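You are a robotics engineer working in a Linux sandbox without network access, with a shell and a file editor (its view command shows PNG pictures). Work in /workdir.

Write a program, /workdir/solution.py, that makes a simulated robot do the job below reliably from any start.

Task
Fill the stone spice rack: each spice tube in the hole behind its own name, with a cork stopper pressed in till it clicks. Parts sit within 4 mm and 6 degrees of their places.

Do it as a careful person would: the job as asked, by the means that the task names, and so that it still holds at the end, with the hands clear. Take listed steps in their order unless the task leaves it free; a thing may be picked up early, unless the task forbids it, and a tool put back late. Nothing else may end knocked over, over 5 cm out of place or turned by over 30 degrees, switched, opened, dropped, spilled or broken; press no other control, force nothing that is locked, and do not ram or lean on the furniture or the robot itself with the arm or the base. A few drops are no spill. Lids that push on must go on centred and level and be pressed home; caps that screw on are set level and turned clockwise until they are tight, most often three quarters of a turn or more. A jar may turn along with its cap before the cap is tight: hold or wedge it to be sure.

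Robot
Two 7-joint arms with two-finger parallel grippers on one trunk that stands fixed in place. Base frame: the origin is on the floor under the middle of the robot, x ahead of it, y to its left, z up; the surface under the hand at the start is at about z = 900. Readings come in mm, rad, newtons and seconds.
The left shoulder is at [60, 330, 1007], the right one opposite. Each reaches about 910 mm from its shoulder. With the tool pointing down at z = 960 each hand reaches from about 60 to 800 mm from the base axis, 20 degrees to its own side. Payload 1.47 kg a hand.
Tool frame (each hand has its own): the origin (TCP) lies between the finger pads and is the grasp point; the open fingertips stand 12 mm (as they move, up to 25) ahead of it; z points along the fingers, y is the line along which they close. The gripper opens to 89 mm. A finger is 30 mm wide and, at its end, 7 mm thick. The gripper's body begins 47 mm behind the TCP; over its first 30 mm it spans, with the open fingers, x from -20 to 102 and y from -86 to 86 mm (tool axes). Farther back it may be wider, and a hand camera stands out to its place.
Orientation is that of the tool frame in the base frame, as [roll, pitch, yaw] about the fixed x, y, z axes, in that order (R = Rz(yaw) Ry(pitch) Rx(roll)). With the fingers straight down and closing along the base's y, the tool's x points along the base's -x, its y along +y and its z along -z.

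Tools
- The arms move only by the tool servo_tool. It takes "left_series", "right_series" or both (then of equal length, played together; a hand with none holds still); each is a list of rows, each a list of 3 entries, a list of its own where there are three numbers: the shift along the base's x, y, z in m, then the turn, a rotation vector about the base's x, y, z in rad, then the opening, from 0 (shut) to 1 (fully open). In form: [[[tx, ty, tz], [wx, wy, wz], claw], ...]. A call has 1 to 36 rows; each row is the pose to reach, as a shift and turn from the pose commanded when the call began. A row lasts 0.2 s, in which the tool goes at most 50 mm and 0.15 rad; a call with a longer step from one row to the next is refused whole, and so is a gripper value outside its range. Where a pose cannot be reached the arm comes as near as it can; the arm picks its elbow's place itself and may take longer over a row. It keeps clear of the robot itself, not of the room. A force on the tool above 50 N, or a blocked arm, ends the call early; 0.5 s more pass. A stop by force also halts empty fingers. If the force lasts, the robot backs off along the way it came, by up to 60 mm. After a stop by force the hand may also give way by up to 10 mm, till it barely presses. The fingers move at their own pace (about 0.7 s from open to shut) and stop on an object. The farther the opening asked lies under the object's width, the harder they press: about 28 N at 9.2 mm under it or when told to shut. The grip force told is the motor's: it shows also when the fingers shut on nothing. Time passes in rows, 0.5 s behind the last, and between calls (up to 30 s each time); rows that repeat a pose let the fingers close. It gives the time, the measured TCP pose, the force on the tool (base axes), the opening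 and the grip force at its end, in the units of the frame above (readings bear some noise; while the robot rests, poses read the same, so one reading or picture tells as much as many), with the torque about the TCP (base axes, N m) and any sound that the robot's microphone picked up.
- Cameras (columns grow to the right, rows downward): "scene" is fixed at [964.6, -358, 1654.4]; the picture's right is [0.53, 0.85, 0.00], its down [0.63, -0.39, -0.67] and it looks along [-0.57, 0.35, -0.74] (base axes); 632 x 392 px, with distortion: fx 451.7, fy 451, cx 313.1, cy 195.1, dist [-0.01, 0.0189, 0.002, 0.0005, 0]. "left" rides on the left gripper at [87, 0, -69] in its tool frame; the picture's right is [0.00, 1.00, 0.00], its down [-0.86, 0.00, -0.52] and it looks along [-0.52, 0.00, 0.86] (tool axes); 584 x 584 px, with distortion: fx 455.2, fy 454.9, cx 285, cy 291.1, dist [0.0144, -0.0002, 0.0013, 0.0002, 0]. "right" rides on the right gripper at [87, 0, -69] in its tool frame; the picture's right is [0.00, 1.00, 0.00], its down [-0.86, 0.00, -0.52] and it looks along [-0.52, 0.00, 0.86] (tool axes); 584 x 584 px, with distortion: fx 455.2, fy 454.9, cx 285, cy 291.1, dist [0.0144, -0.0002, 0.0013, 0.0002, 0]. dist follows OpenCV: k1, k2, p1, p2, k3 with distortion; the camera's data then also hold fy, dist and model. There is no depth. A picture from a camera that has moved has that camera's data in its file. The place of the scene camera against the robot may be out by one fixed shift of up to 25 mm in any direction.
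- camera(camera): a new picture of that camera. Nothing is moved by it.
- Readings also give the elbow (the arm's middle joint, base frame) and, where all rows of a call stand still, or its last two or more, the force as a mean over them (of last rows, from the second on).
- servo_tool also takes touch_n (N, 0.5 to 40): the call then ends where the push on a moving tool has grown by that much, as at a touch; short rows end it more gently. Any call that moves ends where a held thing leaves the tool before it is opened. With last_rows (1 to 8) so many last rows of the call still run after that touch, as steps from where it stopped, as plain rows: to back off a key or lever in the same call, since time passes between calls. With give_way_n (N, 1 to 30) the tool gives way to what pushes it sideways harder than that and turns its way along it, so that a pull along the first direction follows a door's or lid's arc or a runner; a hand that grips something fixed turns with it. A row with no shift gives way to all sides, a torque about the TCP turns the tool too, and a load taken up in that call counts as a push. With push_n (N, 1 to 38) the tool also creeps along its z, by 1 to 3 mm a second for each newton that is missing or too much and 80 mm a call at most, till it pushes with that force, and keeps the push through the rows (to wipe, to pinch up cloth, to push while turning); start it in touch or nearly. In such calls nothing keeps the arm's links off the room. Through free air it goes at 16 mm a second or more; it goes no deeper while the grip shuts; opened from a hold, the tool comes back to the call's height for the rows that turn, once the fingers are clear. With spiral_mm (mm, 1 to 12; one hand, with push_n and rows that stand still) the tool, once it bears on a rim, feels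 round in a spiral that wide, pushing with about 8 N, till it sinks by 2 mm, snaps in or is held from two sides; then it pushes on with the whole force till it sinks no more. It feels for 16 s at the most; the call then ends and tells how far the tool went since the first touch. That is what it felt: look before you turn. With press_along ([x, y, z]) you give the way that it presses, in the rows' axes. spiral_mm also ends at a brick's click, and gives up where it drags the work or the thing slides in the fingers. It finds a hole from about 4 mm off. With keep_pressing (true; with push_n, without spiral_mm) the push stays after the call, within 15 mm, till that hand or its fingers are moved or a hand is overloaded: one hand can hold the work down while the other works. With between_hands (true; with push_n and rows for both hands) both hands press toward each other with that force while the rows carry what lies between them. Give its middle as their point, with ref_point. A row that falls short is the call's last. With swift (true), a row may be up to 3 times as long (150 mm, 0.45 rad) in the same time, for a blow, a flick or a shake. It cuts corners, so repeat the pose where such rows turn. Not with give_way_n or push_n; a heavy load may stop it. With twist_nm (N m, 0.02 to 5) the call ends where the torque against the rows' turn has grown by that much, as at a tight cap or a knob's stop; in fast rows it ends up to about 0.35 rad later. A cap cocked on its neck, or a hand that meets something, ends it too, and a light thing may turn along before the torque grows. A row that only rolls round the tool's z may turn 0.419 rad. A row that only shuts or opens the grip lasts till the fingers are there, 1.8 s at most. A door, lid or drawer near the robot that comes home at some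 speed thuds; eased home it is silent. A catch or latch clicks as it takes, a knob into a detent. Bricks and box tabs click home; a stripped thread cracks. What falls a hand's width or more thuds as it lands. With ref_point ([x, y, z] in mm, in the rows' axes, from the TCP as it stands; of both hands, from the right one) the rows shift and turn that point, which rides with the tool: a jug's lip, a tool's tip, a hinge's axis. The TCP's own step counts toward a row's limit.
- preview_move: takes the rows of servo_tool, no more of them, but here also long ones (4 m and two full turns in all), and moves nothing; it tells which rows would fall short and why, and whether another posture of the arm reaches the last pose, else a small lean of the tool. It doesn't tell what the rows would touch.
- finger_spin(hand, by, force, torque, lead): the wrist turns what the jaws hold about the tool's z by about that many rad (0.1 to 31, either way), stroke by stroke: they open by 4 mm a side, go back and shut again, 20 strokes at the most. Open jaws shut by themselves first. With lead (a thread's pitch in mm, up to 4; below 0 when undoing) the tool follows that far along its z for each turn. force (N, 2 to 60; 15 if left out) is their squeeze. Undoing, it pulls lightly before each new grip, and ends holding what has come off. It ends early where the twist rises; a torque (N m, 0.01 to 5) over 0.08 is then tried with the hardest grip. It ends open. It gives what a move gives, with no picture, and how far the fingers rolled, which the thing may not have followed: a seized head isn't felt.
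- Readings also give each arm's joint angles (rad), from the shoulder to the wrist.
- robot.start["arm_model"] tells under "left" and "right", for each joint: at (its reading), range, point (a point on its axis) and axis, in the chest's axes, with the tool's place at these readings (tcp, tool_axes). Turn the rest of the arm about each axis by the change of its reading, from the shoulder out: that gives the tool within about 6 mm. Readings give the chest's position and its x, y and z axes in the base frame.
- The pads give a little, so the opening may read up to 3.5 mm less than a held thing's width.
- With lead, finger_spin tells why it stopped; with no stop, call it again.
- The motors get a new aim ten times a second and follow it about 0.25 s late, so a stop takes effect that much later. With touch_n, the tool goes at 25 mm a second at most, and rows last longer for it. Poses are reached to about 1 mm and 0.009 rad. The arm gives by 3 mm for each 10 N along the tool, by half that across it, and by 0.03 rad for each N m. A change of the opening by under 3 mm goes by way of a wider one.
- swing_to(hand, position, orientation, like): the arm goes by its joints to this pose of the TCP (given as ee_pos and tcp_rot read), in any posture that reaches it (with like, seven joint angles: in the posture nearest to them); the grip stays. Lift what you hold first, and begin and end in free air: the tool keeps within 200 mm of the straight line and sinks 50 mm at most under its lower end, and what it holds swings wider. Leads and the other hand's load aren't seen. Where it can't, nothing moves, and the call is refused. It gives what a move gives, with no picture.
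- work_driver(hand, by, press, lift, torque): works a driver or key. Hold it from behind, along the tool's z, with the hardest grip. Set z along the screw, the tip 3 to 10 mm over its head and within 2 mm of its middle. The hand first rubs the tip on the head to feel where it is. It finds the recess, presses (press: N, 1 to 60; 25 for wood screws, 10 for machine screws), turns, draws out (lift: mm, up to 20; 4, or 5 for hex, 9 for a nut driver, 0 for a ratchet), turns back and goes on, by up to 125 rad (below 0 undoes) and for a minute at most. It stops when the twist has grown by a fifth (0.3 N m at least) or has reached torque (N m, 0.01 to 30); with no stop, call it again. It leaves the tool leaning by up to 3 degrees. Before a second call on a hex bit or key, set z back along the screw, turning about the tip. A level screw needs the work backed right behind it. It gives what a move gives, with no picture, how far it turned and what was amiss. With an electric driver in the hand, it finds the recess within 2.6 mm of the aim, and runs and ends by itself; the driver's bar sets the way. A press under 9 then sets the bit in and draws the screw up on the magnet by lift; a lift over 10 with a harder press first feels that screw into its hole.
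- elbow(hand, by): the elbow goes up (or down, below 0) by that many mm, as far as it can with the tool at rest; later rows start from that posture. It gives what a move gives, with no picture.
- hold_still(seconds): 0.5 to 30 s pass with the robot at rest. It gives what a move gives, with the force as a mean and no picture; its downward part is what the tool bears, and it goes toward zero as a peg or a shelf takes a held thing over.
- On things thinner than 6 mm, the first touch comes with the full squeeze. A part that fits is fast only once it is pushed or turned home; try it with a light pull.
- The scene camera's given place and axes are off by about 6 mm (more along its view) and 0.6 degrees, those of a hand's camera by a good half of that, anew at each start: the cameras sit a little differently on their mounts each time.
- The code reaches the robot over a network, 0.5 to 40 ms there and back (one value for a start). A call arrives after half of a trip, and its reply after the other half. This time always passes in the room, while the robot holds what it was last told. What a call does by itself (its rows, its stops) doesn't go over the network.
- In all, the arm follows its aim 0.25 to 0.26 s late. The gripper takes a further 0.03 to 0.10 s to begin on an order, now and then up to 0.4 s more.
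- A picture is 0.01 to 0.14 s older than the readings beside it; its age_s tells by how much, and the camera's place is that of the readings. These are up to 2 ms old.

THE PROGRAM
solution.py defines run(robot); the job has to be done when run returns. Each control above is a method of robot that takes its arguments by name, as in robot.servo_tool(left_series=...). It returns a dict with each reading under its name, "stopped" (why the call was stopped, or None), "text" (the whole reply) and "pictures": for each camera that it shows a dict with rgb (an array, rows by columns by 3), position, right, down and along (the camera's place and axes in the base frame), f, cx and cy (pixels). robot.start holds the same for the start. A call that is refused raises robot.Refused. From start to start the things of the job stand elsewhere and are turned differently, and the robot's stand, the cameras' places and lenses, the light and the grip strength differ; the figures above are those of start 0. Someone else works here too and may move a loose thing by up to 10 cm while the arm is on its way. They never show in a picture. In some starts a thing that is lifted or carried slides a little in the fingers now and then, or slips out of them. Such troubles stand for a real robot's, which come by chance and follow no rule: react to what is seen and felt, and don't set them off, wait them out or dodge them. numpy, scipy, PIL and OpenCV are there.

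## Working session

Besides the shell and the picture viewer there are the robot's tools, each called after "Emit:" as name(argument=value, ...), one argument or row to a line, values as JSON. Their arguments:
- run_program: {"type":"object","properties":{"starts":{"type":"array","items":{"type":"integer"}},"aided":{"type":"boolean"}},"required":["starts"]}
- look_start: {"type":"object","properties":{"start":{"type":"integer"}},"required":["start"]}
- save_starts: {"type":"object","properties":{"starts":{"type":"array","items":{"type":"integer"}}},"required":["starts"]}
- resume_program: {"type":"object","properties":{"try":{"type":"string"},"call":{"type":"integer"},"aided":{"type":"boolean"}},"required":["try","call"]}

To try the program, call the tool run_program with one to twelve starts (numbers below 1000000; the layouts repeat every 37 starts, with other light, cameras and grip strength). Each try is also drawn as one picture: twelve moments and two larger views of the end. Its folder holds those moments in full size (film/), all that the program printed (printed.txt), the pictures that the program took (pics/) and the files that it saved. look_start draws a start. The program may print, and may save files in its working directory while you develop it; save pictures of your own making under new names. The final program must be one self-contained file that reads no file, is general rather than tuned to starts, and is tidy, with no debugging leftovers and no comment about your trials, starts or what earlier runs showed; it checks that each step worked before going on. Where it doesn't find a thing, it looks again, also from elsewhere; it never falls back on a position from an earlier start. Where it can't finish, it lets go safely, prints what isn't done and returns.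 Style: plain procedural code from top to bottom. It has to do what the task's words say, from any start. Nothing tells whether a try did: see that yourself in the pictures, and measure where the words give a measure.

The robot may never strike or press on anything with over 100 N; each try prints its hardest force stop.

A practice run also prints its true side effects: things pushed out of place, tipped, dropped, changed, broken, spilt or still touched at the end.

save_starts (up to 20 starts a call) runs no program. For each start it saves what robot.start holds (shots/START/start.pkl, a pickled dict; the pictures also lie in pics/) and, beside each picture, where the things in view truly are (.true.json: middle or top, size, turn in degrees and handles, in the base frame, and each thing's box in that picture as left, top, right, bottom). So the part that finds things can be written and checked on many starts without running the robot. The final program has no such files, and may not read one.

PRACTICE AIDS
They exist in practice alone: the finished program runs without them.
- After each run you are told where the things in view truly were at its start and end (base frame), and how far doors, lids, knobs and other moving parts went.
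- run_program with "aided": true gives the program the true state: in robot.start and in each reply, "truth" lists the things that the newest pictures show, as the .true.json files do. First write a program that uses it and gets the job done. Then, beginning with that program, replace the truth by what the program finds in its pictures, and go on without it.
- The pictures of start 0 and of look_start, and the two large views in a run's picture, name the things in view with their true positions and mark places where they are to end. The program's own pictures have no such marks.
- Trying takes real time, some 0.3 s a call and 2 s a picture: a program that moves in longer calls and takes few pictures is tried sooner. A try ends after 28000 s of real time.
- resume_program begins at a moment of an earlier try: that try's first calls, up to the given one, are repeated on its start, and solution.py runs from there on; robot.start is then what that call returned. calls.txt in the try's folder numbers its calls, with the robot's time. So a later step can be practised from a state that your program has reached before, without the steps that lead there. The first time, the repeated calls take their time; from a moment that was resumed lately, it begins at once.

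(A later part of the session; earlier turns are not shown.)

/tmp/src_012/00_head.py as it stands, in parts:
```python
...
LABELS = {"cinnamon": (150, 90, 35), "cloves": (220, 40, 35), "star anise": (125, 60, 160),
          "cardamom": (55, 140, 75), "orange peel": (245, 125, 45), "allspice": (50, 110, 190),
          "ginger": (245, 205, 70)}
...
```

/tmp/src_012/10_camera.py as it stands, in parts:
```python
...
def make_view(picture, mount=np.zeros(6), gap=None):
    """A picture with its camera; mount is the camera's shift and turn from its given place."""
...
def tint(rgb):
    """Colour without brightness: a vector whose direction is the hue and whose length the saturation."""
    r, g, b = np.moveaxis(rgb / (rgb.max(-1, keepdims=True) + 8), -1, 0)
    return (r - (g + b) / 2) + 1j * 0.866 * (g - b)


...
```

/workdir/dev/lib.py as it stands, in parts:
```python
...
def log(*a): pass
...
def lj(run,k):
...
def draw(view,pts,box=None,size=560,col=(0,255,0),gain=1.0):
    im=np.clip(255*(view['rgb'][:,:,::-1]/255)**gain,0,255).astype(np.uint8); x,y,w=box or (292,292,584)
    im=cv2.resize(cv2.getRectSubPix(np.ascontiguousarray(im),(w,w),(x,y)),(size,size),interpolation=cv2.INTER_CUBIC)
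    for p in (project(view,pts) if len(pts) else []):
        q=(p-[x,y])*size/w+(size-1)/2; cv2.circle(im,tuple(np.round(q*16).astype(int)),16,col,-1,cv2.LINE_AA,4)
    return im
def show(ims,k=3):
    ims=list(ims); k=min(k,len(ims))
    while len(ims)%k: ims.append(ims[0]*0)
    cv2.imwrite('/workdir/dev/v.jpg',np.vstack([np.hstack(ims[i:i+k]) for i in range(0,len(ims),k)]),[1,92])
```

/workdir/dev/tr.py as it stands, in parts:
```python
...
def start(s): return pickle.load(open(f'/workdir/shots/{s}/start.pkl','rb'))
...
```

```bash
cd /workdir && ls runs | tail -30; cat dev/lib.py; cat dev/t13.py; cat dev/t14.py; grep -v '^  #\|^find_rack\|^spot_\|^  PIC' runs/012_start1/log.txt | head -90
```

```text
003_start0
004_start0
005_start0
006_start0
007_start0
007_start1
007_start18
007_start23
007_start27
007_start8
008_start0
009_start0
010_start0
011_start15
011_start18
011_start23
011_start8
012_start1
012_start2
012_start21
012_start22
012_start23
012_start3
012_start33
012_start35
012_start4
012_start5
012_start6
012_start7
import glob,pickle,json,time
for f in sorted(glob.glob('/workdir/src/*.py')): exec(compile(open(f).read(),f,'exec'))
np.set_printoptions(suppress=True,precision=2,linewidth=200)
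def ld(run,n,mount=np.zeros(6)):
    r,st=pickle.load(open(f'/workdir/runs/{run}/{n}.pkl','rb')); cam=list(r['pictures'])[0]
    v=make_view(r['pictures'][cam],mount,st.get(cam+'_finger_gap')); v['truth']=r.get('truth',[]); v['st']=st; return v
def tru(v,name): return [t for t in v['truth'] if name in t['name']]
def log(*a): pass
def log_truth(*a): pass
def lj(run,k):
    import os
    d=glob.glob(f'/workdir/runs/{run}*')[0]
    job=pickle.load(open(f'{d}/j{k:03d}.pkl','rb'))
    for t in job['things']: t['part']=TUBE if t['part']['height']>50 else CORK
    for h in job['held'].values():
        if h: h['part']=h['thing']['part']
    fs=sorted(f for f in glob.glob(f'{d}/pics/*.png') if not os.path.basename(f).startswith('000'))
    pic={**job['pic'],'rgb':cv2.imread(fs[k-1])[:,:,::-1]}; hand=job['hand']
    return job,hand,make_view(pic,job['mount'][hand],finger_gap(job,hand))
def draw(view,pts,box=None,size=560,col=(0,255,0),gain=1.0):
    im=np.clip(255*(view['rgb'][:,:,::-1]/255)**gain,0,255).astype(np.uint8); x,y,w=box or (292,292,584)
    im=cv2.resize(cv2.getRectSubPix(np.ascontiguousarray(im),(w,w),(x,y)),(size,size),interpolation=cv2.INTER_CUBIC)
    for p in (project(view,pts) if len(pts) else []):
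        q=(p-[x,y])*size/w+(size-1)/2; cv2.circle(im,tuple(np.round(q*16).astype(int)),16,col,-1,cv2.LINE_AA,4)
    return im
def show(ims,k=3):
    ims=list(ims); k=min(k,len(ims))
    while len(ims)%k: ims.append(ims[0]*0)
    cv2.imwrite('/workdir/dev/v.jpg',np.vstack([np.hstack(ims[i:i+k]) for i in range(0,len(ims),k)]),[1,92])
exec(open('/workdir/dev/lib.py').read())
import os
def visible(view,points,others):
    rays=unit(view['at']-points); shown=sample(view,'free',points)>0.99
    for other in others:
        for z in np.linspace(0,110,12)+other[2]:
            crossing = points + rays * ((z - points[:, 2]) / rays[:, 2])[:, None]
            shown &= (z < points[:, 2]) | (np.linalg.norm((crossing - other)[:, :2], axis=1) > 15.5)
    return shown
rows=[]
for d in sorted(glob.glob('/workdir/runs/01[012]_*')):
    run=os.path.basename(d); n=len(glob.glob(d+'/j*.pkl'))
    for k in range(14,min(n,70)):
        job,h,v=lj(run,k)
        if not job['mount'][h].any(): continue
        job['held']={a:(b if a==h else None) for a,b in job['held'].items()}
        v=without(v,job,[])
        T=[t for t in job['truth'] if t['name'].endswith('tube') and t['centre'][2]<965 and t['tilt']<2]
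        C=[t['centre'] for t in job['truth'] if t['name'].endswith('stopper')]
        rgb=v['rgb'][::4,::4].reshape(-1,3); c=tint(rgb); w=(np.abs(c)>0.2)&(np.abs(np.angle(c)-0.4)<0.4)&(v['free'][::4,::4].ravel()>0.99)
        wood=np.median(rgb[w],0) if w.sum()>200 else np.full(3,np.nan)
        for t in T:
            foot=np.array(t['centre'])-55*UP; others=[np.array(o['centre'])-55*UP for o in T if o is not t]
            if any(np.linalg.norm(np.array(c)-foot-111*UP)<10 for c in C): continue
            p=skin(TUBE,v['at'],foot,UP); r=np.linalg.norm((p-foot)[:,:2],axis=1); z=p[:,2]-foot[2]; ok=visible(v,p,others)
            face=(unit(v['at']-p)*unit((p-foot)*[1,1,0])).sum(1)
            wall=p[ok&(r>13)&(z>46)&(z<80)&(face>0.1)]; top=p[ok&(r<10)]
            rows.append(dict(run=run,k=k,name=t['name'][:-5],wood=wood,dist=np.linalg.norm(v['at']-foot),wall=sample(v,'rgb',wall) if len(wall)>20 else None,top=sample(v,'rgb',top) if len(top)>60 else None,hand=h))
pickle.dump(rows,open('/workdir/dev/colours.pkl','wb')); print(len(rows))
exec(open('/workdir/dev/lib.py').read())
rows=pickle.load(open('/workdir/dev/colours.pkl','rb'))
for n in LABELS:
    t=np.array([tint(np.median(r['wall'],0)) for r in rows if r['name']==n and r['wall'] is not None]); 
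    t2=np.array([tint(r['wall']).mean() for r in rows if r['name']==n and r['wall'] is not None]); 
    print(n,len(t),'label hue %.2f'%np.angle(tint(np.array(LABELS[n],float))),np.percentile(np.angle(t),[0,1,10,50,90,99,100]),np.percentile(np.angle(t2),[0,1,10,50,90,99,100]))
by={}
for r in rows: by.setdefault((r['run'],r['k']),{})[r['name']]=r
for key in ('wall','top'):
  for q in (20,50,80):
    d=[np.log(np.percentile(b['orange peel'][key][:,0],q)/np.percentile(b['cinnamon'][key][:,0],q)) for b in by.values() if all(n in b and b[n][key] is not None for n in ('cinnamon','orange peel'))]
    print(key,q,len(d),np.percentile(d,[0,1,5,25,50,75,100]))
for key in ('wall','top'):
  for n in ('cinnamon','orange peel'):
    for q in (20,50,80):
      d=[np.log(np.percentile(r[key][:,0],q)/r['wood'][0]) for r in rows if r['name']==n and r[key] is not None and not np.isnan(r['wood'][0])]
      print(key,n,q,len(d),np.percentile(d,[0,1,5,25,50,75,95,99,100]))
TRUTH rack [1.28 5.1 ] 0.4
check_rack [ 1.01 -1.81  0.  ] 0.99 408
check_rack [-2.58  1.13  0.  ] 0.98 369
check_rack [ 1.87 -1.28  0.  ] 1.0 292
check_rack [ 1.54 -0.59 -0.  ] 1.0 282
check_rack [ 0.81 -2.79  0.  ] 1.0 354
check_rack [-0.28  1.59  0.  ] 1.0 403
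mount right [-0.27  4.76  0.69] [0.1  0.22 0.3 ] 0.13
TRUTH rack [-0.48  0.08] 0.2
check_rack [1.9  4.87 0.  ] 1.0 413
check_rack [-3.81 -1.71  0.  ] 1.0 414
check_rack [1.89 0.92 0.  ] 1.0 255
check_rack [ 1.74  0.77 -0.  ] 0.98 290
check_rack [ 1.95 -1.51 -0.  ] 0.99 385
check_rack [-0.78  1.08 -0.  ] 1.0 403
mount left [ 1.93 -3.42 -1.02] [-0.29  0.33  0.31] 0.14
TRUTH rack [0.46 0.59] 0.1
TRUTH cardamom tube [550.12 445.45 908.  ] [0.12 0.45] [45.59 77.18 37.24]
TRUTH star anise tube [508.64 400.63 908.  ] [0.64 0.63] [ 98.73  48.92 105.6 ]
TRUTH cinnamon tube [528.41 356.61 908.  ] [0.41 0.61] [149.12  81.    35.69]
TRUTH cloves tube [589.08 357.7  908.  ] [0.08 0.7 ] [180.7   63.72  49.75]
TRUTH allspice tube [569.45 402.52 908.  ] [0.45 1.52] [51.79 63.12 91.14]
TRUTH orange peel tube [548.03 312.73 908.  ] [0.03 0.73] [219.31 119.59  79.09]
TRUTH ginger tube [609.12 313.84 908.  ] [0.12 0.84] [205.55 157.    73.41]
pot [ 770.  -452.5  900. ]
TRUTH cork [ 577.42 -285.01  900.  ] [-0.58 -0.01] 
TRUTH cork [ 697.68 -294.33  900.  ] [-1.32  0.67] 
TRUTH cork [ 599.55 -178.63  900.  ] [-0.45  0.37] 
TRUTH cork [ 719.18 -152.92  900.  ] [-6.82 -2.92] 
TRUTH cork [ 525.2  -263.71  900.  ] [-0.8   0.29] 
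TRUTH cork [ 532.02 -198.26  900.  ] [-0.98 -0.26] 
TRUTH cork [ 472.87 -261.82  900.  ] [-1.13  0.18] 
next_hole [(6.347130777392514, 0), (2.6024512269116076, 6)]
plan 6 ginger left 3.0 [ 25. 114.] None
refit ginger [-0.7   0.07 -0.  ] 0.96
is_that_tube [117.52  74.57   9.54] [205.55 157.    73.41] [0.84 1.66 0.17 0.45 1.81 0.52 0.43] 0.4297704617811309
SETBACK a part is no longer where it was
TRUTH rack [0.54 0.91] 0.1
TRUTH ginger tube [528.19 356.77 908.  ] [-80.81  43.77] [147.09  82.72  43.2 ]
TRUTH cinnamon tube [547.64 312.76 908.  ] [ 19.64 -43.24] [125.88  58.03  23.44]
TRUTH cardamom tube [549.98 445.28 908.  ] [-0.02  0.28] [44.88 91.41 43.44]
TRUTH star anise tube [508.62 400.49 908.  ] [0.62 0.49] [107.86  58.14 113.06]
TRUTH cloves tube [589.22 357.54 908.  ] [0.22 0.54] [104.96  48.28  36.66]
TRUTH orange peel tube [608.89 313.55 908.  ] [60.89  1.55] [128.52  79.93  11.88]
TRUTH allspice tube [569.13 401.51 908.  ] [0.13 0.51] [51.4  62.36 96.46]
next_hole [(6.335854070440758, 0), (2.5991701969065093, 6)]
plan 6 ginger left 6.3 [ 13. -34.] [540. 100. 900.]
refit ginger [ 0.45 -0.47 -0.  ] 0.94
is_that_tube [93.31 47.6  20.53] [147.09  82.72  43.2 ] [0.08 0.03 0.63 0.75 0.05 0.2  1.04] 0.07691541847392488
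TRUTH ginger [528.64 356.3  908.  ] [-80.36  43.3 ] 
note_hold [-0.11 -0.83 -0.03] [-20.49  -0.48  92.05]
putting 0.0 [ 13.29 -26.  ]
see_held [0. 0. 0.] 0.0 1.6 1.6 
TRUTH held [-0.3   0.46  0.  ] 1 
lower 900.0
next_hole [(6.335854070440758, 0), (2.5991701969065093, 6)]
plan 6 ginger left 0.0 [ 25. -26.] None
refit ginger [-0.11  0.08 -0.  ] 0.93
is_that_tube [123.62  60.38  14.45] [147.09  82.72  43.2 ] [0.14 0.03 0.97 1.24 0.23 0.04 1.64] 0.13678450912559048
TRUTH ginger [540.66  99.79 900.  ] [ -68.34 -213.21] 
note_hold [-0.05  0.15 -0.03] [-37.59  -0.34  85.64]
putting 0.0 [ 25.1 -18. ]
see_held [0. 0. 0.] 0.0 1.7 1.7 
TRUTH held [-0.34  0.47 -0.21] 0 
check_rack [-0.25 -0.3   0.  ] 1.0 372
see_held [0. 0. 0.] 0.0 1.64 1.64 
TRUTH held [-0.01  0.03 -0.2 ] 0 
check_rack [-0.32  0.02 -0.  ] 1.0 161
TRUTH rack [-0.04  0.63] 0.1
lower 908.3
check_rack [ 0.45 -0.24  0.  ] 1.0 164
is_seated [ 0.18  0.51 -0.  ] 0.93
next_hole [(4.171817598793973, 0), (2.604421253772403, 5)]
plan 5 allspice left 1.9 [ 25. 114.] None
refit allspice [ 0.04  0.02 -0.  ] 0.98
is_that_tube [32.   37.84 54.3 ] [51.4  62.36 96.46] [1.11 0.32 0.32 0.62 1.68 0.07] 0.07058251341798587
TRUTH allspice [569.16 401.53 908.  ] [0.16 0.53] 
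note_hold [0.05 0.12 0.02] [-37.01   0.29  87.01]
putting 0.3 [24.92 18.  ]
see_held [-0.5  -0.12 -0.75] 0.3 1.44 0.99 SLID
TRUTH held [-0.69  0.03 -0.45] 0 
check_rack [-0.09  0.15 -0.  ] 1.0 169
see_held [-0.5  -0.12 -1.12] 0.0 1.41 0.93 SLID
TRUTH held [-0.82  0.03 -1.51] 0 
check_rack [ 0.31 -0.01 -0.  ] 1.0 62
TRUTH rack [0.64 0.54] 0.1
lower 910.5
lower 910.5
lower 910.5
check_rack [-0.43 -0.24  0.  ] 0.99 160
```

```bash
cd /workdir && python dev/t14.py; cat > dev/t15.py <<'E'
exec(open('/workdir/dev/lib.py').read())
ims=[]
for k in (14,15,16,19,20,21):
    job,h,v=lj('012_start1',k); ims.append(draw(v,[],size=500))
show(ims)
E
python dev/t15.py; grep -n 'PIC\|SETBACK\|TRUTH ginger' runs/012_start1/log.txt | head -40
```

```text
cinnamon 258 label hue 0.50 [0.31 0.33 0.38 0.44 0.49 0.52 0.52] [0.3  0.34 0.39 0.43 0.46 0.48 0.48]
cloves 308 label hue 0.02 [0.   0.03 0.06 0.1  0.17 0.27 0.29] [0.03 0.04 0.06 0.11 0.18 0.24 0.3 ]
star anise 276 label hue -1.40 [-1.45 -1.44 -1.31 -1.1  -0.81 -0.25  0.27] [-1.39 -1.38 -1.29 -1.05 -0.77 -0.3   0.13]
cardamom 290 label hue 2.32 [0.52 0.73 1.3  1.87 2.28 2.37 2.4 ] [0.64 0.91 1.24 1.77 2.18 2.25 2.27]
orange peel 310 label hue 0.41 [0.25 0.29 0.36 0.4  0.45 0.49 0.51] [0.27 0.32 0.35 0.38 0.42 0.44 0.45]
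allspice 309 label hue -2.54 [-2.73 -2.63 -2.56 -2.45 -1.9  -0.13  0.3 ] [-2.59 -2.56 -2.49 -2.39 -1.98 -0.32  0.38]
ginger 297 label hue 0.83 [0.61 0.62 0.66 0.75 0.82 0.84 0.85] [0.61 0.62 0.65 0.74 0.8  0.83 0.86]
wall 20 104 [-0.02  0.01  0.11  0.37  0.52  0.63  1.14]
wall 50 104 [0.08 0.08 0.13 0.37 0.5  0.62 0.9 ]
wall 80 104 [-0.06 -0.06  0.09  0.31  0.44  0.55  0.8 ]
top 20 110 [-0.38 -0.36 -0.11  0.18  0.33  0.49  0.89]
top 50 110 [-0.44 -0.42 -0.13  0.24  0.37  0.55  1.01]
top 80 110 [-0.23 -0.22 -0.11  0.35  0.43  0.5   0.83]
wall cinnamon 20 258 [-1.53 -1.46 -1.34 -1.07 -0.98 -0.86 -0.64 -0.47 -0.34]
wall cinnamon 50 258 [-1.37 -1.31 -1.11 -0.92 -0.82 -0.69 -0.5  -0.36 -0.31]
wall cinnamon 80 258 [-1.23 -1.08 -0.91 -0.7  -0.58 -0.47 -0.27 -0.23 -0.16]
wall orange peel 20 310 [-1.08 -0.97 -0.88 -0.71 -0.57 -0.43 -0.13  0.    0.01]
wall orange peel 50 310 [-1.   -0.88 -0.71 -0.55 -0.46 -0.31 -0.01  0.03  0.05]
wall orange peel 80 310 [-0.95 -0.75 -0.61 -0.4  -0.27 -0.09  0.04  0.07  0.09]
top cinnamon 20 279 [-1.73 -1.47 -1.37 -1.1  -0.94 -0.82 -0.68 -0.54 -0.5 ]
top cinnamon 50 279 [-1.52 -1.13 -1.03 -0.85 -0.69 -0.57 -0.41 -0.36 -0.21]
top cinnamon 80 279 [-1.13 -0.98 -0.83 -0.6  -0.48 -0.39 -0.29 -0.22 -0.15]
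top orange peel 20 320 [-1.23 -1.11 -1.05 -0.82 -0.64 -0.5  -0.31 -0.22 -0.14]
top orange peel 50 320 [-1.03 -0.93 -0.75 -0.52 -0.32 -0.14 -0.04 -0.01  0.14]
top orange peel 80 320 [-0.83 -0.77 -0.51 -0.16 -0.03  0.01  0.06  0.1   0.23]
5:  PIC 1 left cpu 1
15:  PIC 2 right cpu 3
19:  PIC 3 right cpu 3
23:  PIC 4 right cpu 3
27:  PIC 5 right cpu 4
31:  PIC 6 right cpu 4
35:  PIC 7 right cpu 4
42:  PIC 8 left cpu 5
46:  PIC 9 left cpu 5
50:  PIC 10 left cpu 5
54:  PIC 11 left cpu 5
58:  PIC 12 left cpu 6
62:  PIC 13 left cpu 6
68:  PIC 14 left cpu 7
72:  PIC 15 left cpu 7
80:  PIC 16 left cpu 10
95:TRUTH ginger tube [609.12 313.84 908.  ] [0.12 0.84] [205.55 157.    73.41]
99:  PIC 17 right cpu 14
109:  PIC 18 right cpu 15
130:  PIC 19 left cpu 17
133:SETBACK a part is no longer where it was
137:  PIC 20 left cpu 18
147:  PIC 21 left cpu 19
150:  PIC 22 left cpu 20
158:TRUTH ginger tube [528.19 356.77 908.  ] [-80.81  43.77] [147.09  82.72  43.2 ]
169:  PIC 23 left cpu 24
172:TRUTH ginger [528.64 356.3  908.  ] [-80.36  43.3 ] 
175:  PIC 24 left cpu 24
181:  PIC 25 left cpu 24
193:  PIC 26 left cpu 26
196:TRUTH ginger [540.66  99.79 900.  ] [ -68.34 -213.21] 
199:  PIC 27 left cpu 26
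205:  PIC 28 left cpu 26
211:  PIC 29 left cpu 27
223:  PIC 30 left cpu 27
230:  PIC 31 left cpu 28
236:  PIC 32 left cpu 29
242:  PIC 33 left cpu 29
248:  PIC 34 left cpu 29
264:  PIC 35 left cpu 30
```

View /workdir/dev/v.jpg

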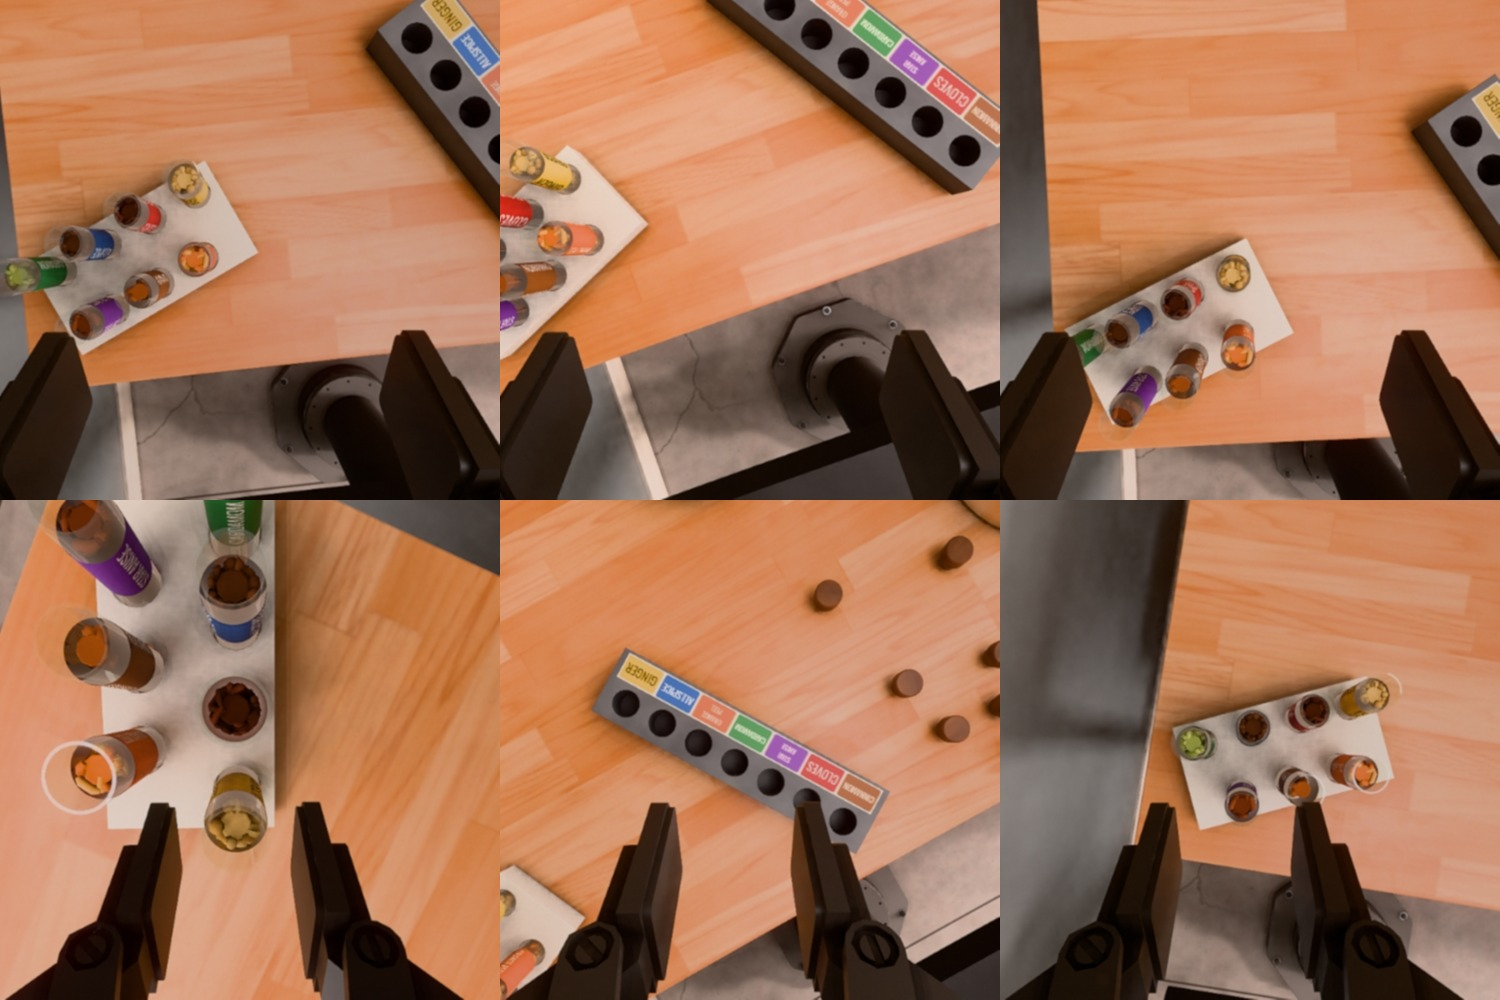

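```bash
cd /workdir && ls shots | wc -l; ls shots | tr '\n' ' '; ls shots/0 shots/0/pics; cat > dev/t16.py <<'E'
exec(open('/workdir/dev/lib.py').read())
ims=[]
for s in sorted(glob.glob('/workdir/shots/*'))[:24]:
    st=pickle.load(open(s+'/start.pkl','rb')); v=make_view(st['pictures']['left']); ims.append(draw(v,[],size=250))
show(ims,6)
E
python dev/t16.py
```

```text
37
0 1 10 11 12 13 14 15 16 17 18 19 2 20 21 22 23 24 25 26 27 28 29 3 30 31 32 33 34 35 36 4 5 6 7 8 9 shots/0:
pics
start.pkl

shots/0/pics:
000_left.json
000_left.png
000_left.true.json
000_right.json
000_right.png
000_right.true.json
000_scene.json
000_scene.png
000_scene.true.json
```

View /workdir/dev/v.jpg

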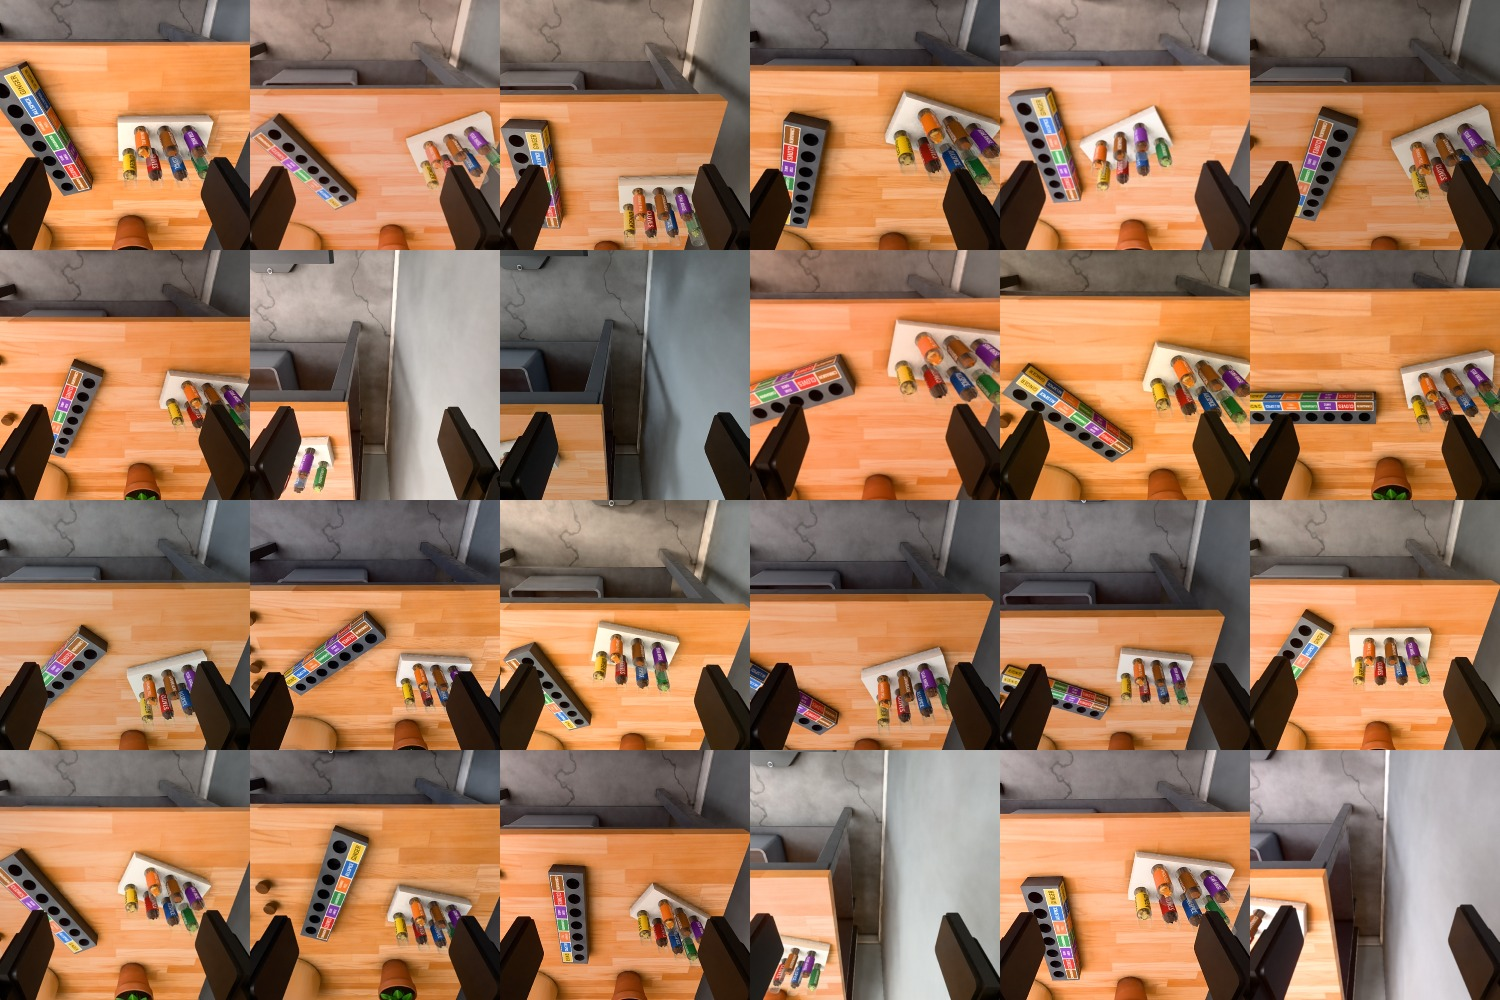

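```bash
cd /workdir && cat > dev/t17.py <<'E'
exec(open('/workdir/dev/lib.py').read())
rows=[r for r in pickle.load(open('/workdir/dev/colours.pkl','rb')) if not np.isnan(r['wood'][0])]
N=list(LABELS)
def feat(r,key,mode):
    if r[key] is None: return None
    c=np.median(r[key],0) if key=='wall' else np.percentile(r[key],70,0)
    if mode==0: l=np.log(c+25)-np.log(r['wood']+25); return np.array([l[0]-l[1],l[1]-l[2],l.mean()])
    if mode==1: t=tint(c); return np.array([t.real,t.imag,np.log(c.max()/r['wood'].max())])
    if mode==2: t=tint(c); t=t/(abs(t)+0.15); return np.array([t.real,t.imag,np.log(c.max()/r['wood'].max())])
    if mode==3: t=tint(c); return np.array([np.angle(t),abs(t),np.log(c.max()/r['wood'].max())])
for mode in (0,1,2,3):
    print('mode',mode)
    for key in ('wall','top'):
        for n in N:
            F=np.array([feat(r,key,mode) for r in rows if r['name']==n and r[key] is not None])
            print(' ',key,n.ljust(12),len(F),np.median(F,0),(np.percentile(F,84,0)-np.percentile(F,16,0))/2)
print(np.median([r['wood'] for r in rows],0))
for key in ('wall','top'):
    for n in N:
        print(key,n,np.median([(np.median(r[key],0) if key=='wall' else np.percentile(r[key],70,0))*215/r['wood'][0] for r in rows if r['name']==n and r[key] is not None],0))
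E
python dev/t17.py
```

```text
mode 0
  wall cinnamon     258 [ 0.09  0.19 -0.83] [0.05 0.15 0.18]
  wall cloves       308 [ 0.57 -0.19 -0.76] [0.18 0.1  0.23]
  wall star anise   276 [ 0.32 -1.14 -0.77] [0.13 0.17 0.18]
  wall cardamom     290 [-0.78  0.17 -0.89] [0.24 0.13 0.2 ]
  wall orange peel  310 [ 0.26  0.47 -0.73] [0.06 0.18 0.17]
  wall allspice     309 [-0.61 -0.77 -0.68] [0.21 0.12 0.22]
  wall ginger       297 [-0.1   0.89 -0.61] [0.05 0.22 0.2 ]
  top cinnamon     279 [ 0.01 -0.16 -0.46] [0.13 0.2  0.19]
  top cloves       319 [-0.14 -0.25 -0.63] [0.19 0.15 0.38]
  top star anise   304 [-0.04 -0.21 -0.55] [0.16 0.29 0.26]
  top cardamom     319 [-0.4   0.06 -0.24] [0.05 0.16 0.14]
  top orange peel  320 [ 0.11  0.1  -0.2 ] [0.06 0.21 0.17]
  top allspice     306 [-0.18 -0.25 -0.55] [0.11 0.11 0.2 ]
  top ginger       287 [-0.17  0.02 -0.11] [0.04 0.08 0.18]
mode 1
  wall cinnamon     258 [ 0.6   0.29 -0.82] [0.07 0.05 0.18]
  wall cloves       308 [ 0.73  0.07 -0.51] [0.08 0.03 0.21]
  wall star anise   276 [ 0.26 -0.52 -1.01] [0.1  0.1  0.22]
  wall cardamom     290 [-0.14  0.48 -1.13] [0.2  0.1  0.27]
  wall orange peel  310 [ 0.7   0.3  -0.46] [0.04 0.03 0.23]
  wall allspice     309 [-0.36 -0.3  -0.88] [0.17 0.07 0.33]
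  wall ginger       297 [ 0.58  0.53 -0.39] [0.04 0.05 0.26]
  top cinnamon     279 [ 0.45  0.15 -0.55] [0.13 0.09 0.19]
  top cloves       319 [ 0.31  0.12 -0.97] [0.23 0.07 0.27]
  top star anise   304 [ 0.4   0.14 -0.76] [0.2  0.1  0.12]
  top cardamom     319 [ 0.2   0.36 -0.51] [0.06 0.1  0.16]
  top orange peel  320 [ 0.54  0.25 -0.09] [0.06 0.08 0.16]
  top allspice     306 [ 0.28  0.12 -0.9 ] [0.13 0.06 0.19]
  top ginger       287 [ 0.36  0.27 -0.26] [0.04 0.03 0.19]
mode 2
  wall cinnamon     258 [ 0.73  0.35 -0.82] [0.02 0.03 0.18]
  wall cloves       308 [ 0.82  0.08 -0.51] [0.02 0.04 0.21]
  wall star anise   276 [ 0.36 -0.71 -1.01] [0.13 0.08 0.22]
  wall cardamom     290 [-0.23  0.72 -1.13] [0.3  0.09 0.27]
  wall orange peel  310 [ 0.77  0.33 -0.46] [0.01 0.03 0.23]
  wall allspice     309 [-0.58 -0.48 -0.88] [0.17 0.06 0.33]
  wall ginger       297 [ 0.62  0.57 -0.39] [0.03 0.04 0.26]
  top cinnamon     279 [ 0.72  0.26 -0.55] [0.05 0.1  0.19]
  top cloves       319 [ 0.65  0.24 -0.97] [0.11 0.04 0.27]
  top star anise   304 [ 0.7   0.25 -0.76] [0.08 0.07 0.12]
  top cardamom     319 [ 0.35  0.65 -0.51] [0.08 0.08 0.16]
  top orange peel  320 [ 0.73  0.33 -0.09] [0.02 0.07 0.16]
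  top allspice     306 [ 0.61  0.27 -0.9 ] [0.08 0.05 0.19]
  top ginger       287 [ 0.6   0.45 -0.26] [0.03 0.03 0.19]
mode 3
  wall cinnamon     258 [ 0.44  0.67 -0.82] [0.04 0.08 0.18]
  wall cloves       308 [ 0.1   0.74 -0.51] [0.05 0.08 0.21]
  wall star anise   276 [-1.1   0.59 -1.01] [0.2  0.08 0.22]
  wall cardamom     290 [ 1.87  0.53 -1.13] [0.41 0.08 0.27]
  wall orange peel  310 [ 0.4   0.76 -0.46] [0.04 0.04 0.23]
  wall allspice     309 [-2.45  0.47 -0.88] [0.23 0.16 0.33]
  wall ginger       297 [ 0.75  0.79 -0.39] [0.06 0.03 0.26]
  top cinnamon     279 [ 0.35  0.47 -0.55] [0.13 0.15 0.19]
  top cloves       319 [ 0.35  0.34 -0.97] [0.05 0.24 0.27]
  top star anise   304 [ 0.37  0.42 -0.76] [0.07 0.23 0.12]
  top cardamom     319 [ 1.09  0.42 -0.51] [0.15 0.1  0.16]
  top orange peel  320 [ 0.43  0.59 -0.09] [0.09 0.08 0.16]
  top allspice     306 [ 0.4   0.31 -0.9 ] [0.05 0.14 0.19]
  top ginger       287 [ 0.65  0.45 -0.26] [0.05 0.05 0.19]
[222. 143.  87.]
wall cinnamon [94.4  49.29 15.3 ]
wall cloves [129.55  35.77  22.06]
wall star anise [70.   23.   75.25]
wall cardamom [38.66 69.43 25.9 ]
wall orange peel [135.39  60.13  10.73]
wall allspice [36.09 56.62 88.24]
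wall ginger [144.86 103.37   9.2 ]
top cinnamon [123.51  74.67  54.93]
top cloves [81.55 59.31 47.3 ]
top star anise [100.4   65.73  49.14]
top cardamom [123.76 127.44  69.11]
top orange peel [195.8  112.04  55.96]
top allspice [87.4 68.1 55.3]
top ginger [165.91 134.75  80.57]
```

```bash
cd /workdir && cat > dev/t18.py <<'E'
exec(open('/workdir/dev/lib.py').read())
rows=[r for r in pickle.load(open('/workdir/dev/colours.pkl','rb')) if not np.isnan(r['wood'][0])]
N=list(LABELS)
W={"cinnamon":((95,50,15),(125,75,55)),"cloves":((130,35,20),(80,60,45)),"star anise":((70,25,75),(100,65,50)),"cardamom":((40,70,25),(125,125,70)),
"orange peel":((135,60,10),(195,110,55)),"allspice":((35,55,90),(85,70,55)),"ginger":((145,105,10),(165,135,80))}
def f(c,w): t=tint(np.array(c,float)); return np.array([t.real,t.imag,np.log(np.max(c)/w)])
SG=np.array([[0.11,0.06,0.25],[0.16,0.1,0.2]])
def cost(r):
    out=np.zeros(7); 
    for i,key in enumerate(('wall','top')):
        if r[key] is None: continue
        c=np.median(r[key],0) if key=='wall' else np.percentile(r[key],70,0)
        d=np.array([(((f(c,r['wood'].max())-f(W[n][i],215))/SG[i])**2).sum() for n in N])
        out+=4*np.log1p(d/4)
    return out
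by={}
for r in rows: by.setdefault(r['run'],{}).setdefault(r['k'],{})[r['name']]=cost(r)
def margin(C):
    i,j=linear_sum_assignment(C); best=C[i,j].sum(); m=np.inf
    for a,b in zip(i,j):
        D=C.copy(); D[a,b]=1e6; x,y=linear_sum_assignment(D); m=min(m,D[x,y].sum()-best)
    return j,m
rng=np.random.default_rng(0)
for nv in (1,2,3,4):
    res=[]
    for run,V in by.items():
        ks=[k for k in V if sum(c.any() for c in V[k].values())>=4]
        if len(ks)<nv: continue
        for _ in range(150):
            S=rng.choice(ks,nv,replace=False); C=np.array([sum(V[k].get(n,np.zeros(7)) for k in S) for n in N])
            if not C.any(1).all(): continue
            j,m=margin(C); res.append((m,(j==np.arange(7)).all()))
    res=np.array(res); print(nv,len(res),'wrong',(res[:,1]==0).sum(),'max wrong margin',res[res[:,1]==0,0].max() if (res[:,1]==0).any() else None,'margins',np.percentile(res[res[:,1]==1,0],[0,1,5,25,50]))
# survey views alone
for run,V in by.items():
    print(run,[ (lambda jm:(int((jm[0]==np.arange(7)).all()),round(jm[1],1)))(margin(np.array([sum(V[k].get(n,np.zeros(7)) for k in S if k in V)+np.zeros(7) for n in N]))) for S in ((14,),(15,),(14,15),(14,15,16))])
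# single tube single view
ok=[(N[np.argmin(cost(r))]==r['name'],r['name'],N[np.argmin(cost(r))],cost(r)[N.index(r['name'])]-cost(r).min()) for r in rows if cost(r).any()]
from collections import Counter
print(Counter((a[1],a[2]) for a in ok if not a[0]),len(ok),np.percentile([a[3] for a in ok],[90,99,99.9,100]))
E
python dev/t18.py
```

```text
1 478 wrong 5 max wrong margin 0.043072139294650924 margins [1.1  1.1  1.61 6.96 8.63]
2 1452 wrong 6 max wrong margin 5.684749658544973 margins [ 0.04  0.56  2.28  8.41 11.55]
3 2021 wrong 1 max wrong margin 0.13157064721049494 margins [ 0.32  2.68  6.65 12.32 15.94]
4 2257 wrong 1 max wrong margin 1.646286827761685 margins [ 1.34  6.07 10.36 16.21 20.73]
010_start0 [(1, np.float64(6.1)), (1, np.float64(5.0)), (1, np.float64(17.5)), (1, np.float64(17.5))]
011_start15 [(1, np.float64(10.2)), (1, np.float64(0.0)), (1, np.float64(20.4)), (1, np.float64(32.5))]
011_start18 [(1, np.float64(11.1)), (1, np.float64(4.7)), (1, np.float64(18.0)), (1, np.float64(33.3))]
011_start23 [(1, np.float64(7.8)), (1, np.float64(11.3)), (1, np.float64(19.0)), (1, np.float64(19.0))]
011_start8 [(1, np.float64(0.0)), (1, np.float64(9.6)), (1, np.float64(12.2)), (1, np.float64(21.6))]
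012_start1 [(1, np.float64(1.1)), (1, np.float64(0.0)), (1, np.float64(7.1)), (1, np.float64(15.9))]
012_start2 [(1, np.float64(8.6)), (1, np.float64(10.0)), (1, np.float64(18.6)), (1, np.float64(18.6))]
012_start21 [(1, np.float64(0.0)), (1, np.float64(9.8)), (1, np.float64(14.0)), (1, np.float64(25.0))]
012_start22 [(1, np.float64(8.6)), (1, np.float64(10.0)), (1, np.float64(18.6)), (1, np.float64(18.6))]
012_start23 [(1, np.float64(7.7)), (1, np.float64(11.0)), (1, np.float64(18.7)), (1, np.float64(18.7))]
012_start3 [(1, np.float64(8.6)), (1, np.float64(7.0)), (1, np.float64(15.6)), (1, np.float64(15.6))]
012_start33 [(1, np.float64(0.0)), (1, np.float64(0.0)), (1, np.float64(0.0)), (1, np.float64(9.5))]
012_start35 [(1, np.float64(8.6)), (1, np.float64(7.0)), (1, np.float64(15.6)), (1, np.float64(15.6))]
012_start4 [(1, np.float64(0.0)), (1, np.float64(0.0)), (1, np.float64(0.0)), (1, np.float64(10.6))]
012_start5 [(1, np.float64(12.3)), (1, np.float64(0.0)), (1, np.float64(12.7)), (1, np.float64(22.1))]
012_start6 [(1, np.float64(9.6)), (1, np.float64(9.7)), (1, np.float64(19.3)), (1, np.float64(19.3))]
012_start7 [(1, np.float64(2.8)), (1, np.float64(1.4)), (1, np.float64(16.4)), (1, np.float64(28.3))]
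Counter({('allspice', 'cloves'): 44, ('orange peel', 'cinnamon'): 33, ('cinnamon', 'orange peel'): 21, ('star anise', 'cloves'): 14, ('star anise', 'cinnamon'): 13, ('ginger', 'orange peel'): 10, ('cinnamon', 'cloves'): 10, ('ginger', 'cardamom'): 7, ('cardamom', 'cinnamon'): 5, ('orange peel', 'cloves'): 4, ('allspice', 'star anise'): 3, ('cloves', 'cinnamon'): 2, ('star anise', 'allspice'): 2, ('cardamom', 'cloves'): 1, ('orange peel', 'ginger'): 1, ('cinnamon', 'star anise'): 1, ('orange peel', 'cardamom'): 1, ('allspice', 'cinnamon'): 1}) 2444 [0.   1.91 5.53 8.94]
```

```bash
cd /workdir && grep -n 'SETBACK\|^plan' runs/012_start35/log.txt; for f in runs/012_*/log.txt; do echo $f $(grep -c SETBACK $f) $(grep -c 'elbow' $f) $(grep '^  #' $f | sed 's/.* q \[ *\([-0-9.]*\) .*/\1/' | sort -n | sed -n '1p;$p' | tr '\n' ' '); done; python - <<'E'
import pickle
st=pickle.load(open('/workdir/shots/0/start.pkl','rb'))
for h in ('left','right'):
    m=st['arm_model'][h]
    print(m.keys() if isinstance(m,dict) else type(m))
    print(m)
E
```

```text
118:plan 6 ginger right 0.4 [31. 82.] None
155:plan 5 allspice left 11.2 [ 13. -70.] [520. -80. 900.]
180:plan 5 allspice left 4.0 [ 55. -42.] None
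217:plan 4 orange peel left 5.0 [49.  2.] None
239:SETBACK the left hand was held up on its way
280:plan 4 orange peel left 3.0 [ 49. -34.] None
317:plan 3 cardamom left 3.7 [37. 10.] None
341:SETBACK the left hand was held up on its way
379:plan 3 cardamom left 2.2 [ 43. -34.] None
416:plan 2 star anise left 2.6 [ 37. -70.] None
455:plan 1 cloves left 1.3 [ 31. -18.] None
492:plan 0 cinnamon left 0.9 [ 31. -18.] None
529:plan 0 None right 2.1 [37. 10.] None
575:plan 1 None right 1.4 [37. 18.] None
619:plan 2 None right 1.2 [ 37. -14.] None
665:plan 3 None right 1.2 [37.  2.] None
711:plan 4 None right 1.4 [37.  2.] None
755:plan 5 None right 6.4 [ 43. -42.] None
799:plan 6 None left inf [   6. -150.] None
800:SETBACK no hand can get there
821:plan 6 None left inf [   6. -150.] None
822:SETBACK no hand can get there
843:plan 6 None left inf [   6. -150.] None
844:SETBACK no hand can get there
865:plan 6 None left inf [   6. -150.] None
866:SETBACK no hand can get there
runs/012_start1/log.txt 1 3 -2.9 0.4
runs/012_start2/log.txt 0 1 -0.8 0.7
runs/012_start21/log.txt 1 1 -0.9 0.9
runs/012_start22/log.txt 0 3 -1.6 0.6
runs/012_start23/log.txt 0 2 -0.8 1.9
runs/012_start3/log.txt 0 4 -3. 0.6
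runs/012_start33/log.txt 0 2 -1. 0.7
runs/012_start35/log.txt 6 11 -0.8 3.1
runs/012_start4/log.txt 0 1 -0.7 0.9
runs/012_start5/log.txt 0 3 -2.7 1.3
runs/012_start6/log.txt 1 1 -1. 0.8
runs/012_start7/log.txt 0 1 -2.5 0.6
dict_keys(['at', 'range', 'point', 'axis', 'slides', 'tcp', 'tool_axes'])
{'at': [0.7765, -0.39078, -0.18867, 1.75266, -0.07295, 1.77291, -2.55446], 'range': [[-3.05433, 3.05433], [-2.02458, 2.05949], [-3.05433, 3.05433], [-0.05236, 3.15905], [-3.05433, 3.05433], [-1.65806, 3.10669], [-3.05433, 3.05433]], 'point': [[60.0, 330.0, 0.0], [60.0, 330.0, 0.0], [-19.6, 408.2, 270.9], [21.3, 381.8, 290.6], [290.9, 209.2, 435.0], [290.9, 209.2, 435.0], [354.1, 167.1, 338.0]], 'axis': [[0.0, 0.0, -1.0], [0.7008, 0.7134, 0.0], [0.2717, -0.2669, -0.9246], [0.5647, 0.8222, -0.0714], [-0.8156, 0.5427, -0.2008], [0.554, 0.8325, 0.0], [0.0001, 0.0, 1.0]], 'slides': [False, False, False, False, False, False, False], 'tcp': [354.1, 167.1, 188.2], 'tool_axes': [[-1.0, 0.0001, 0.0001], [0.0001, 1.0, 0.0], [-0.0001, 0.0, -1.0]]}
dict_keys(['at', 'range', 'point', 'axis', 'slides', 'tcp', 'tool_axes'])
{'at': [1.04283, -0.35936, -0.35727, 1.81654, -0.12462, 1.6626, -2.44625], 'range': [[-3.05433, 3.05433], [-2.02458, 2.05949], [-3.05433, 3.05433], [-0.05236, 3.15905], [-3.05433, 3.05433], [-1.65806, 3.10669], [-3.05433, 3.05433]], 'point': [[60.0, -330.0, 0.0], [60.0, -330.0, 0.0], [8.1, -419.0, 274.3], [47.2, -388.5, 291.6], [309.7, -181.9, 399.6], [309.7, -181.9, 399.6], [368.2, -133.2, 302.6]], 'axis': [[0.0, 0.0, 1.0], [-0.8639, 0.5037, 0.0], [-0.1771, -0.3038, 0.9361], [-0.6444, 0.7547, 0.123], [0.7646, 0.6379, 0.0918], [-0.6406, 0.7679, -0.0007], [0.0006, -0.0004, -1.0]], 'slides': [False, False, False, False, False, False, False], 'tcp': [368.3, -133.3, 152.8], 'tool_axes':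 [[-1.0, 0.0002, -0.0006], [0.0002, 1.0, -0.0004], [0.0006, -0.0004, -1.0]]}
```

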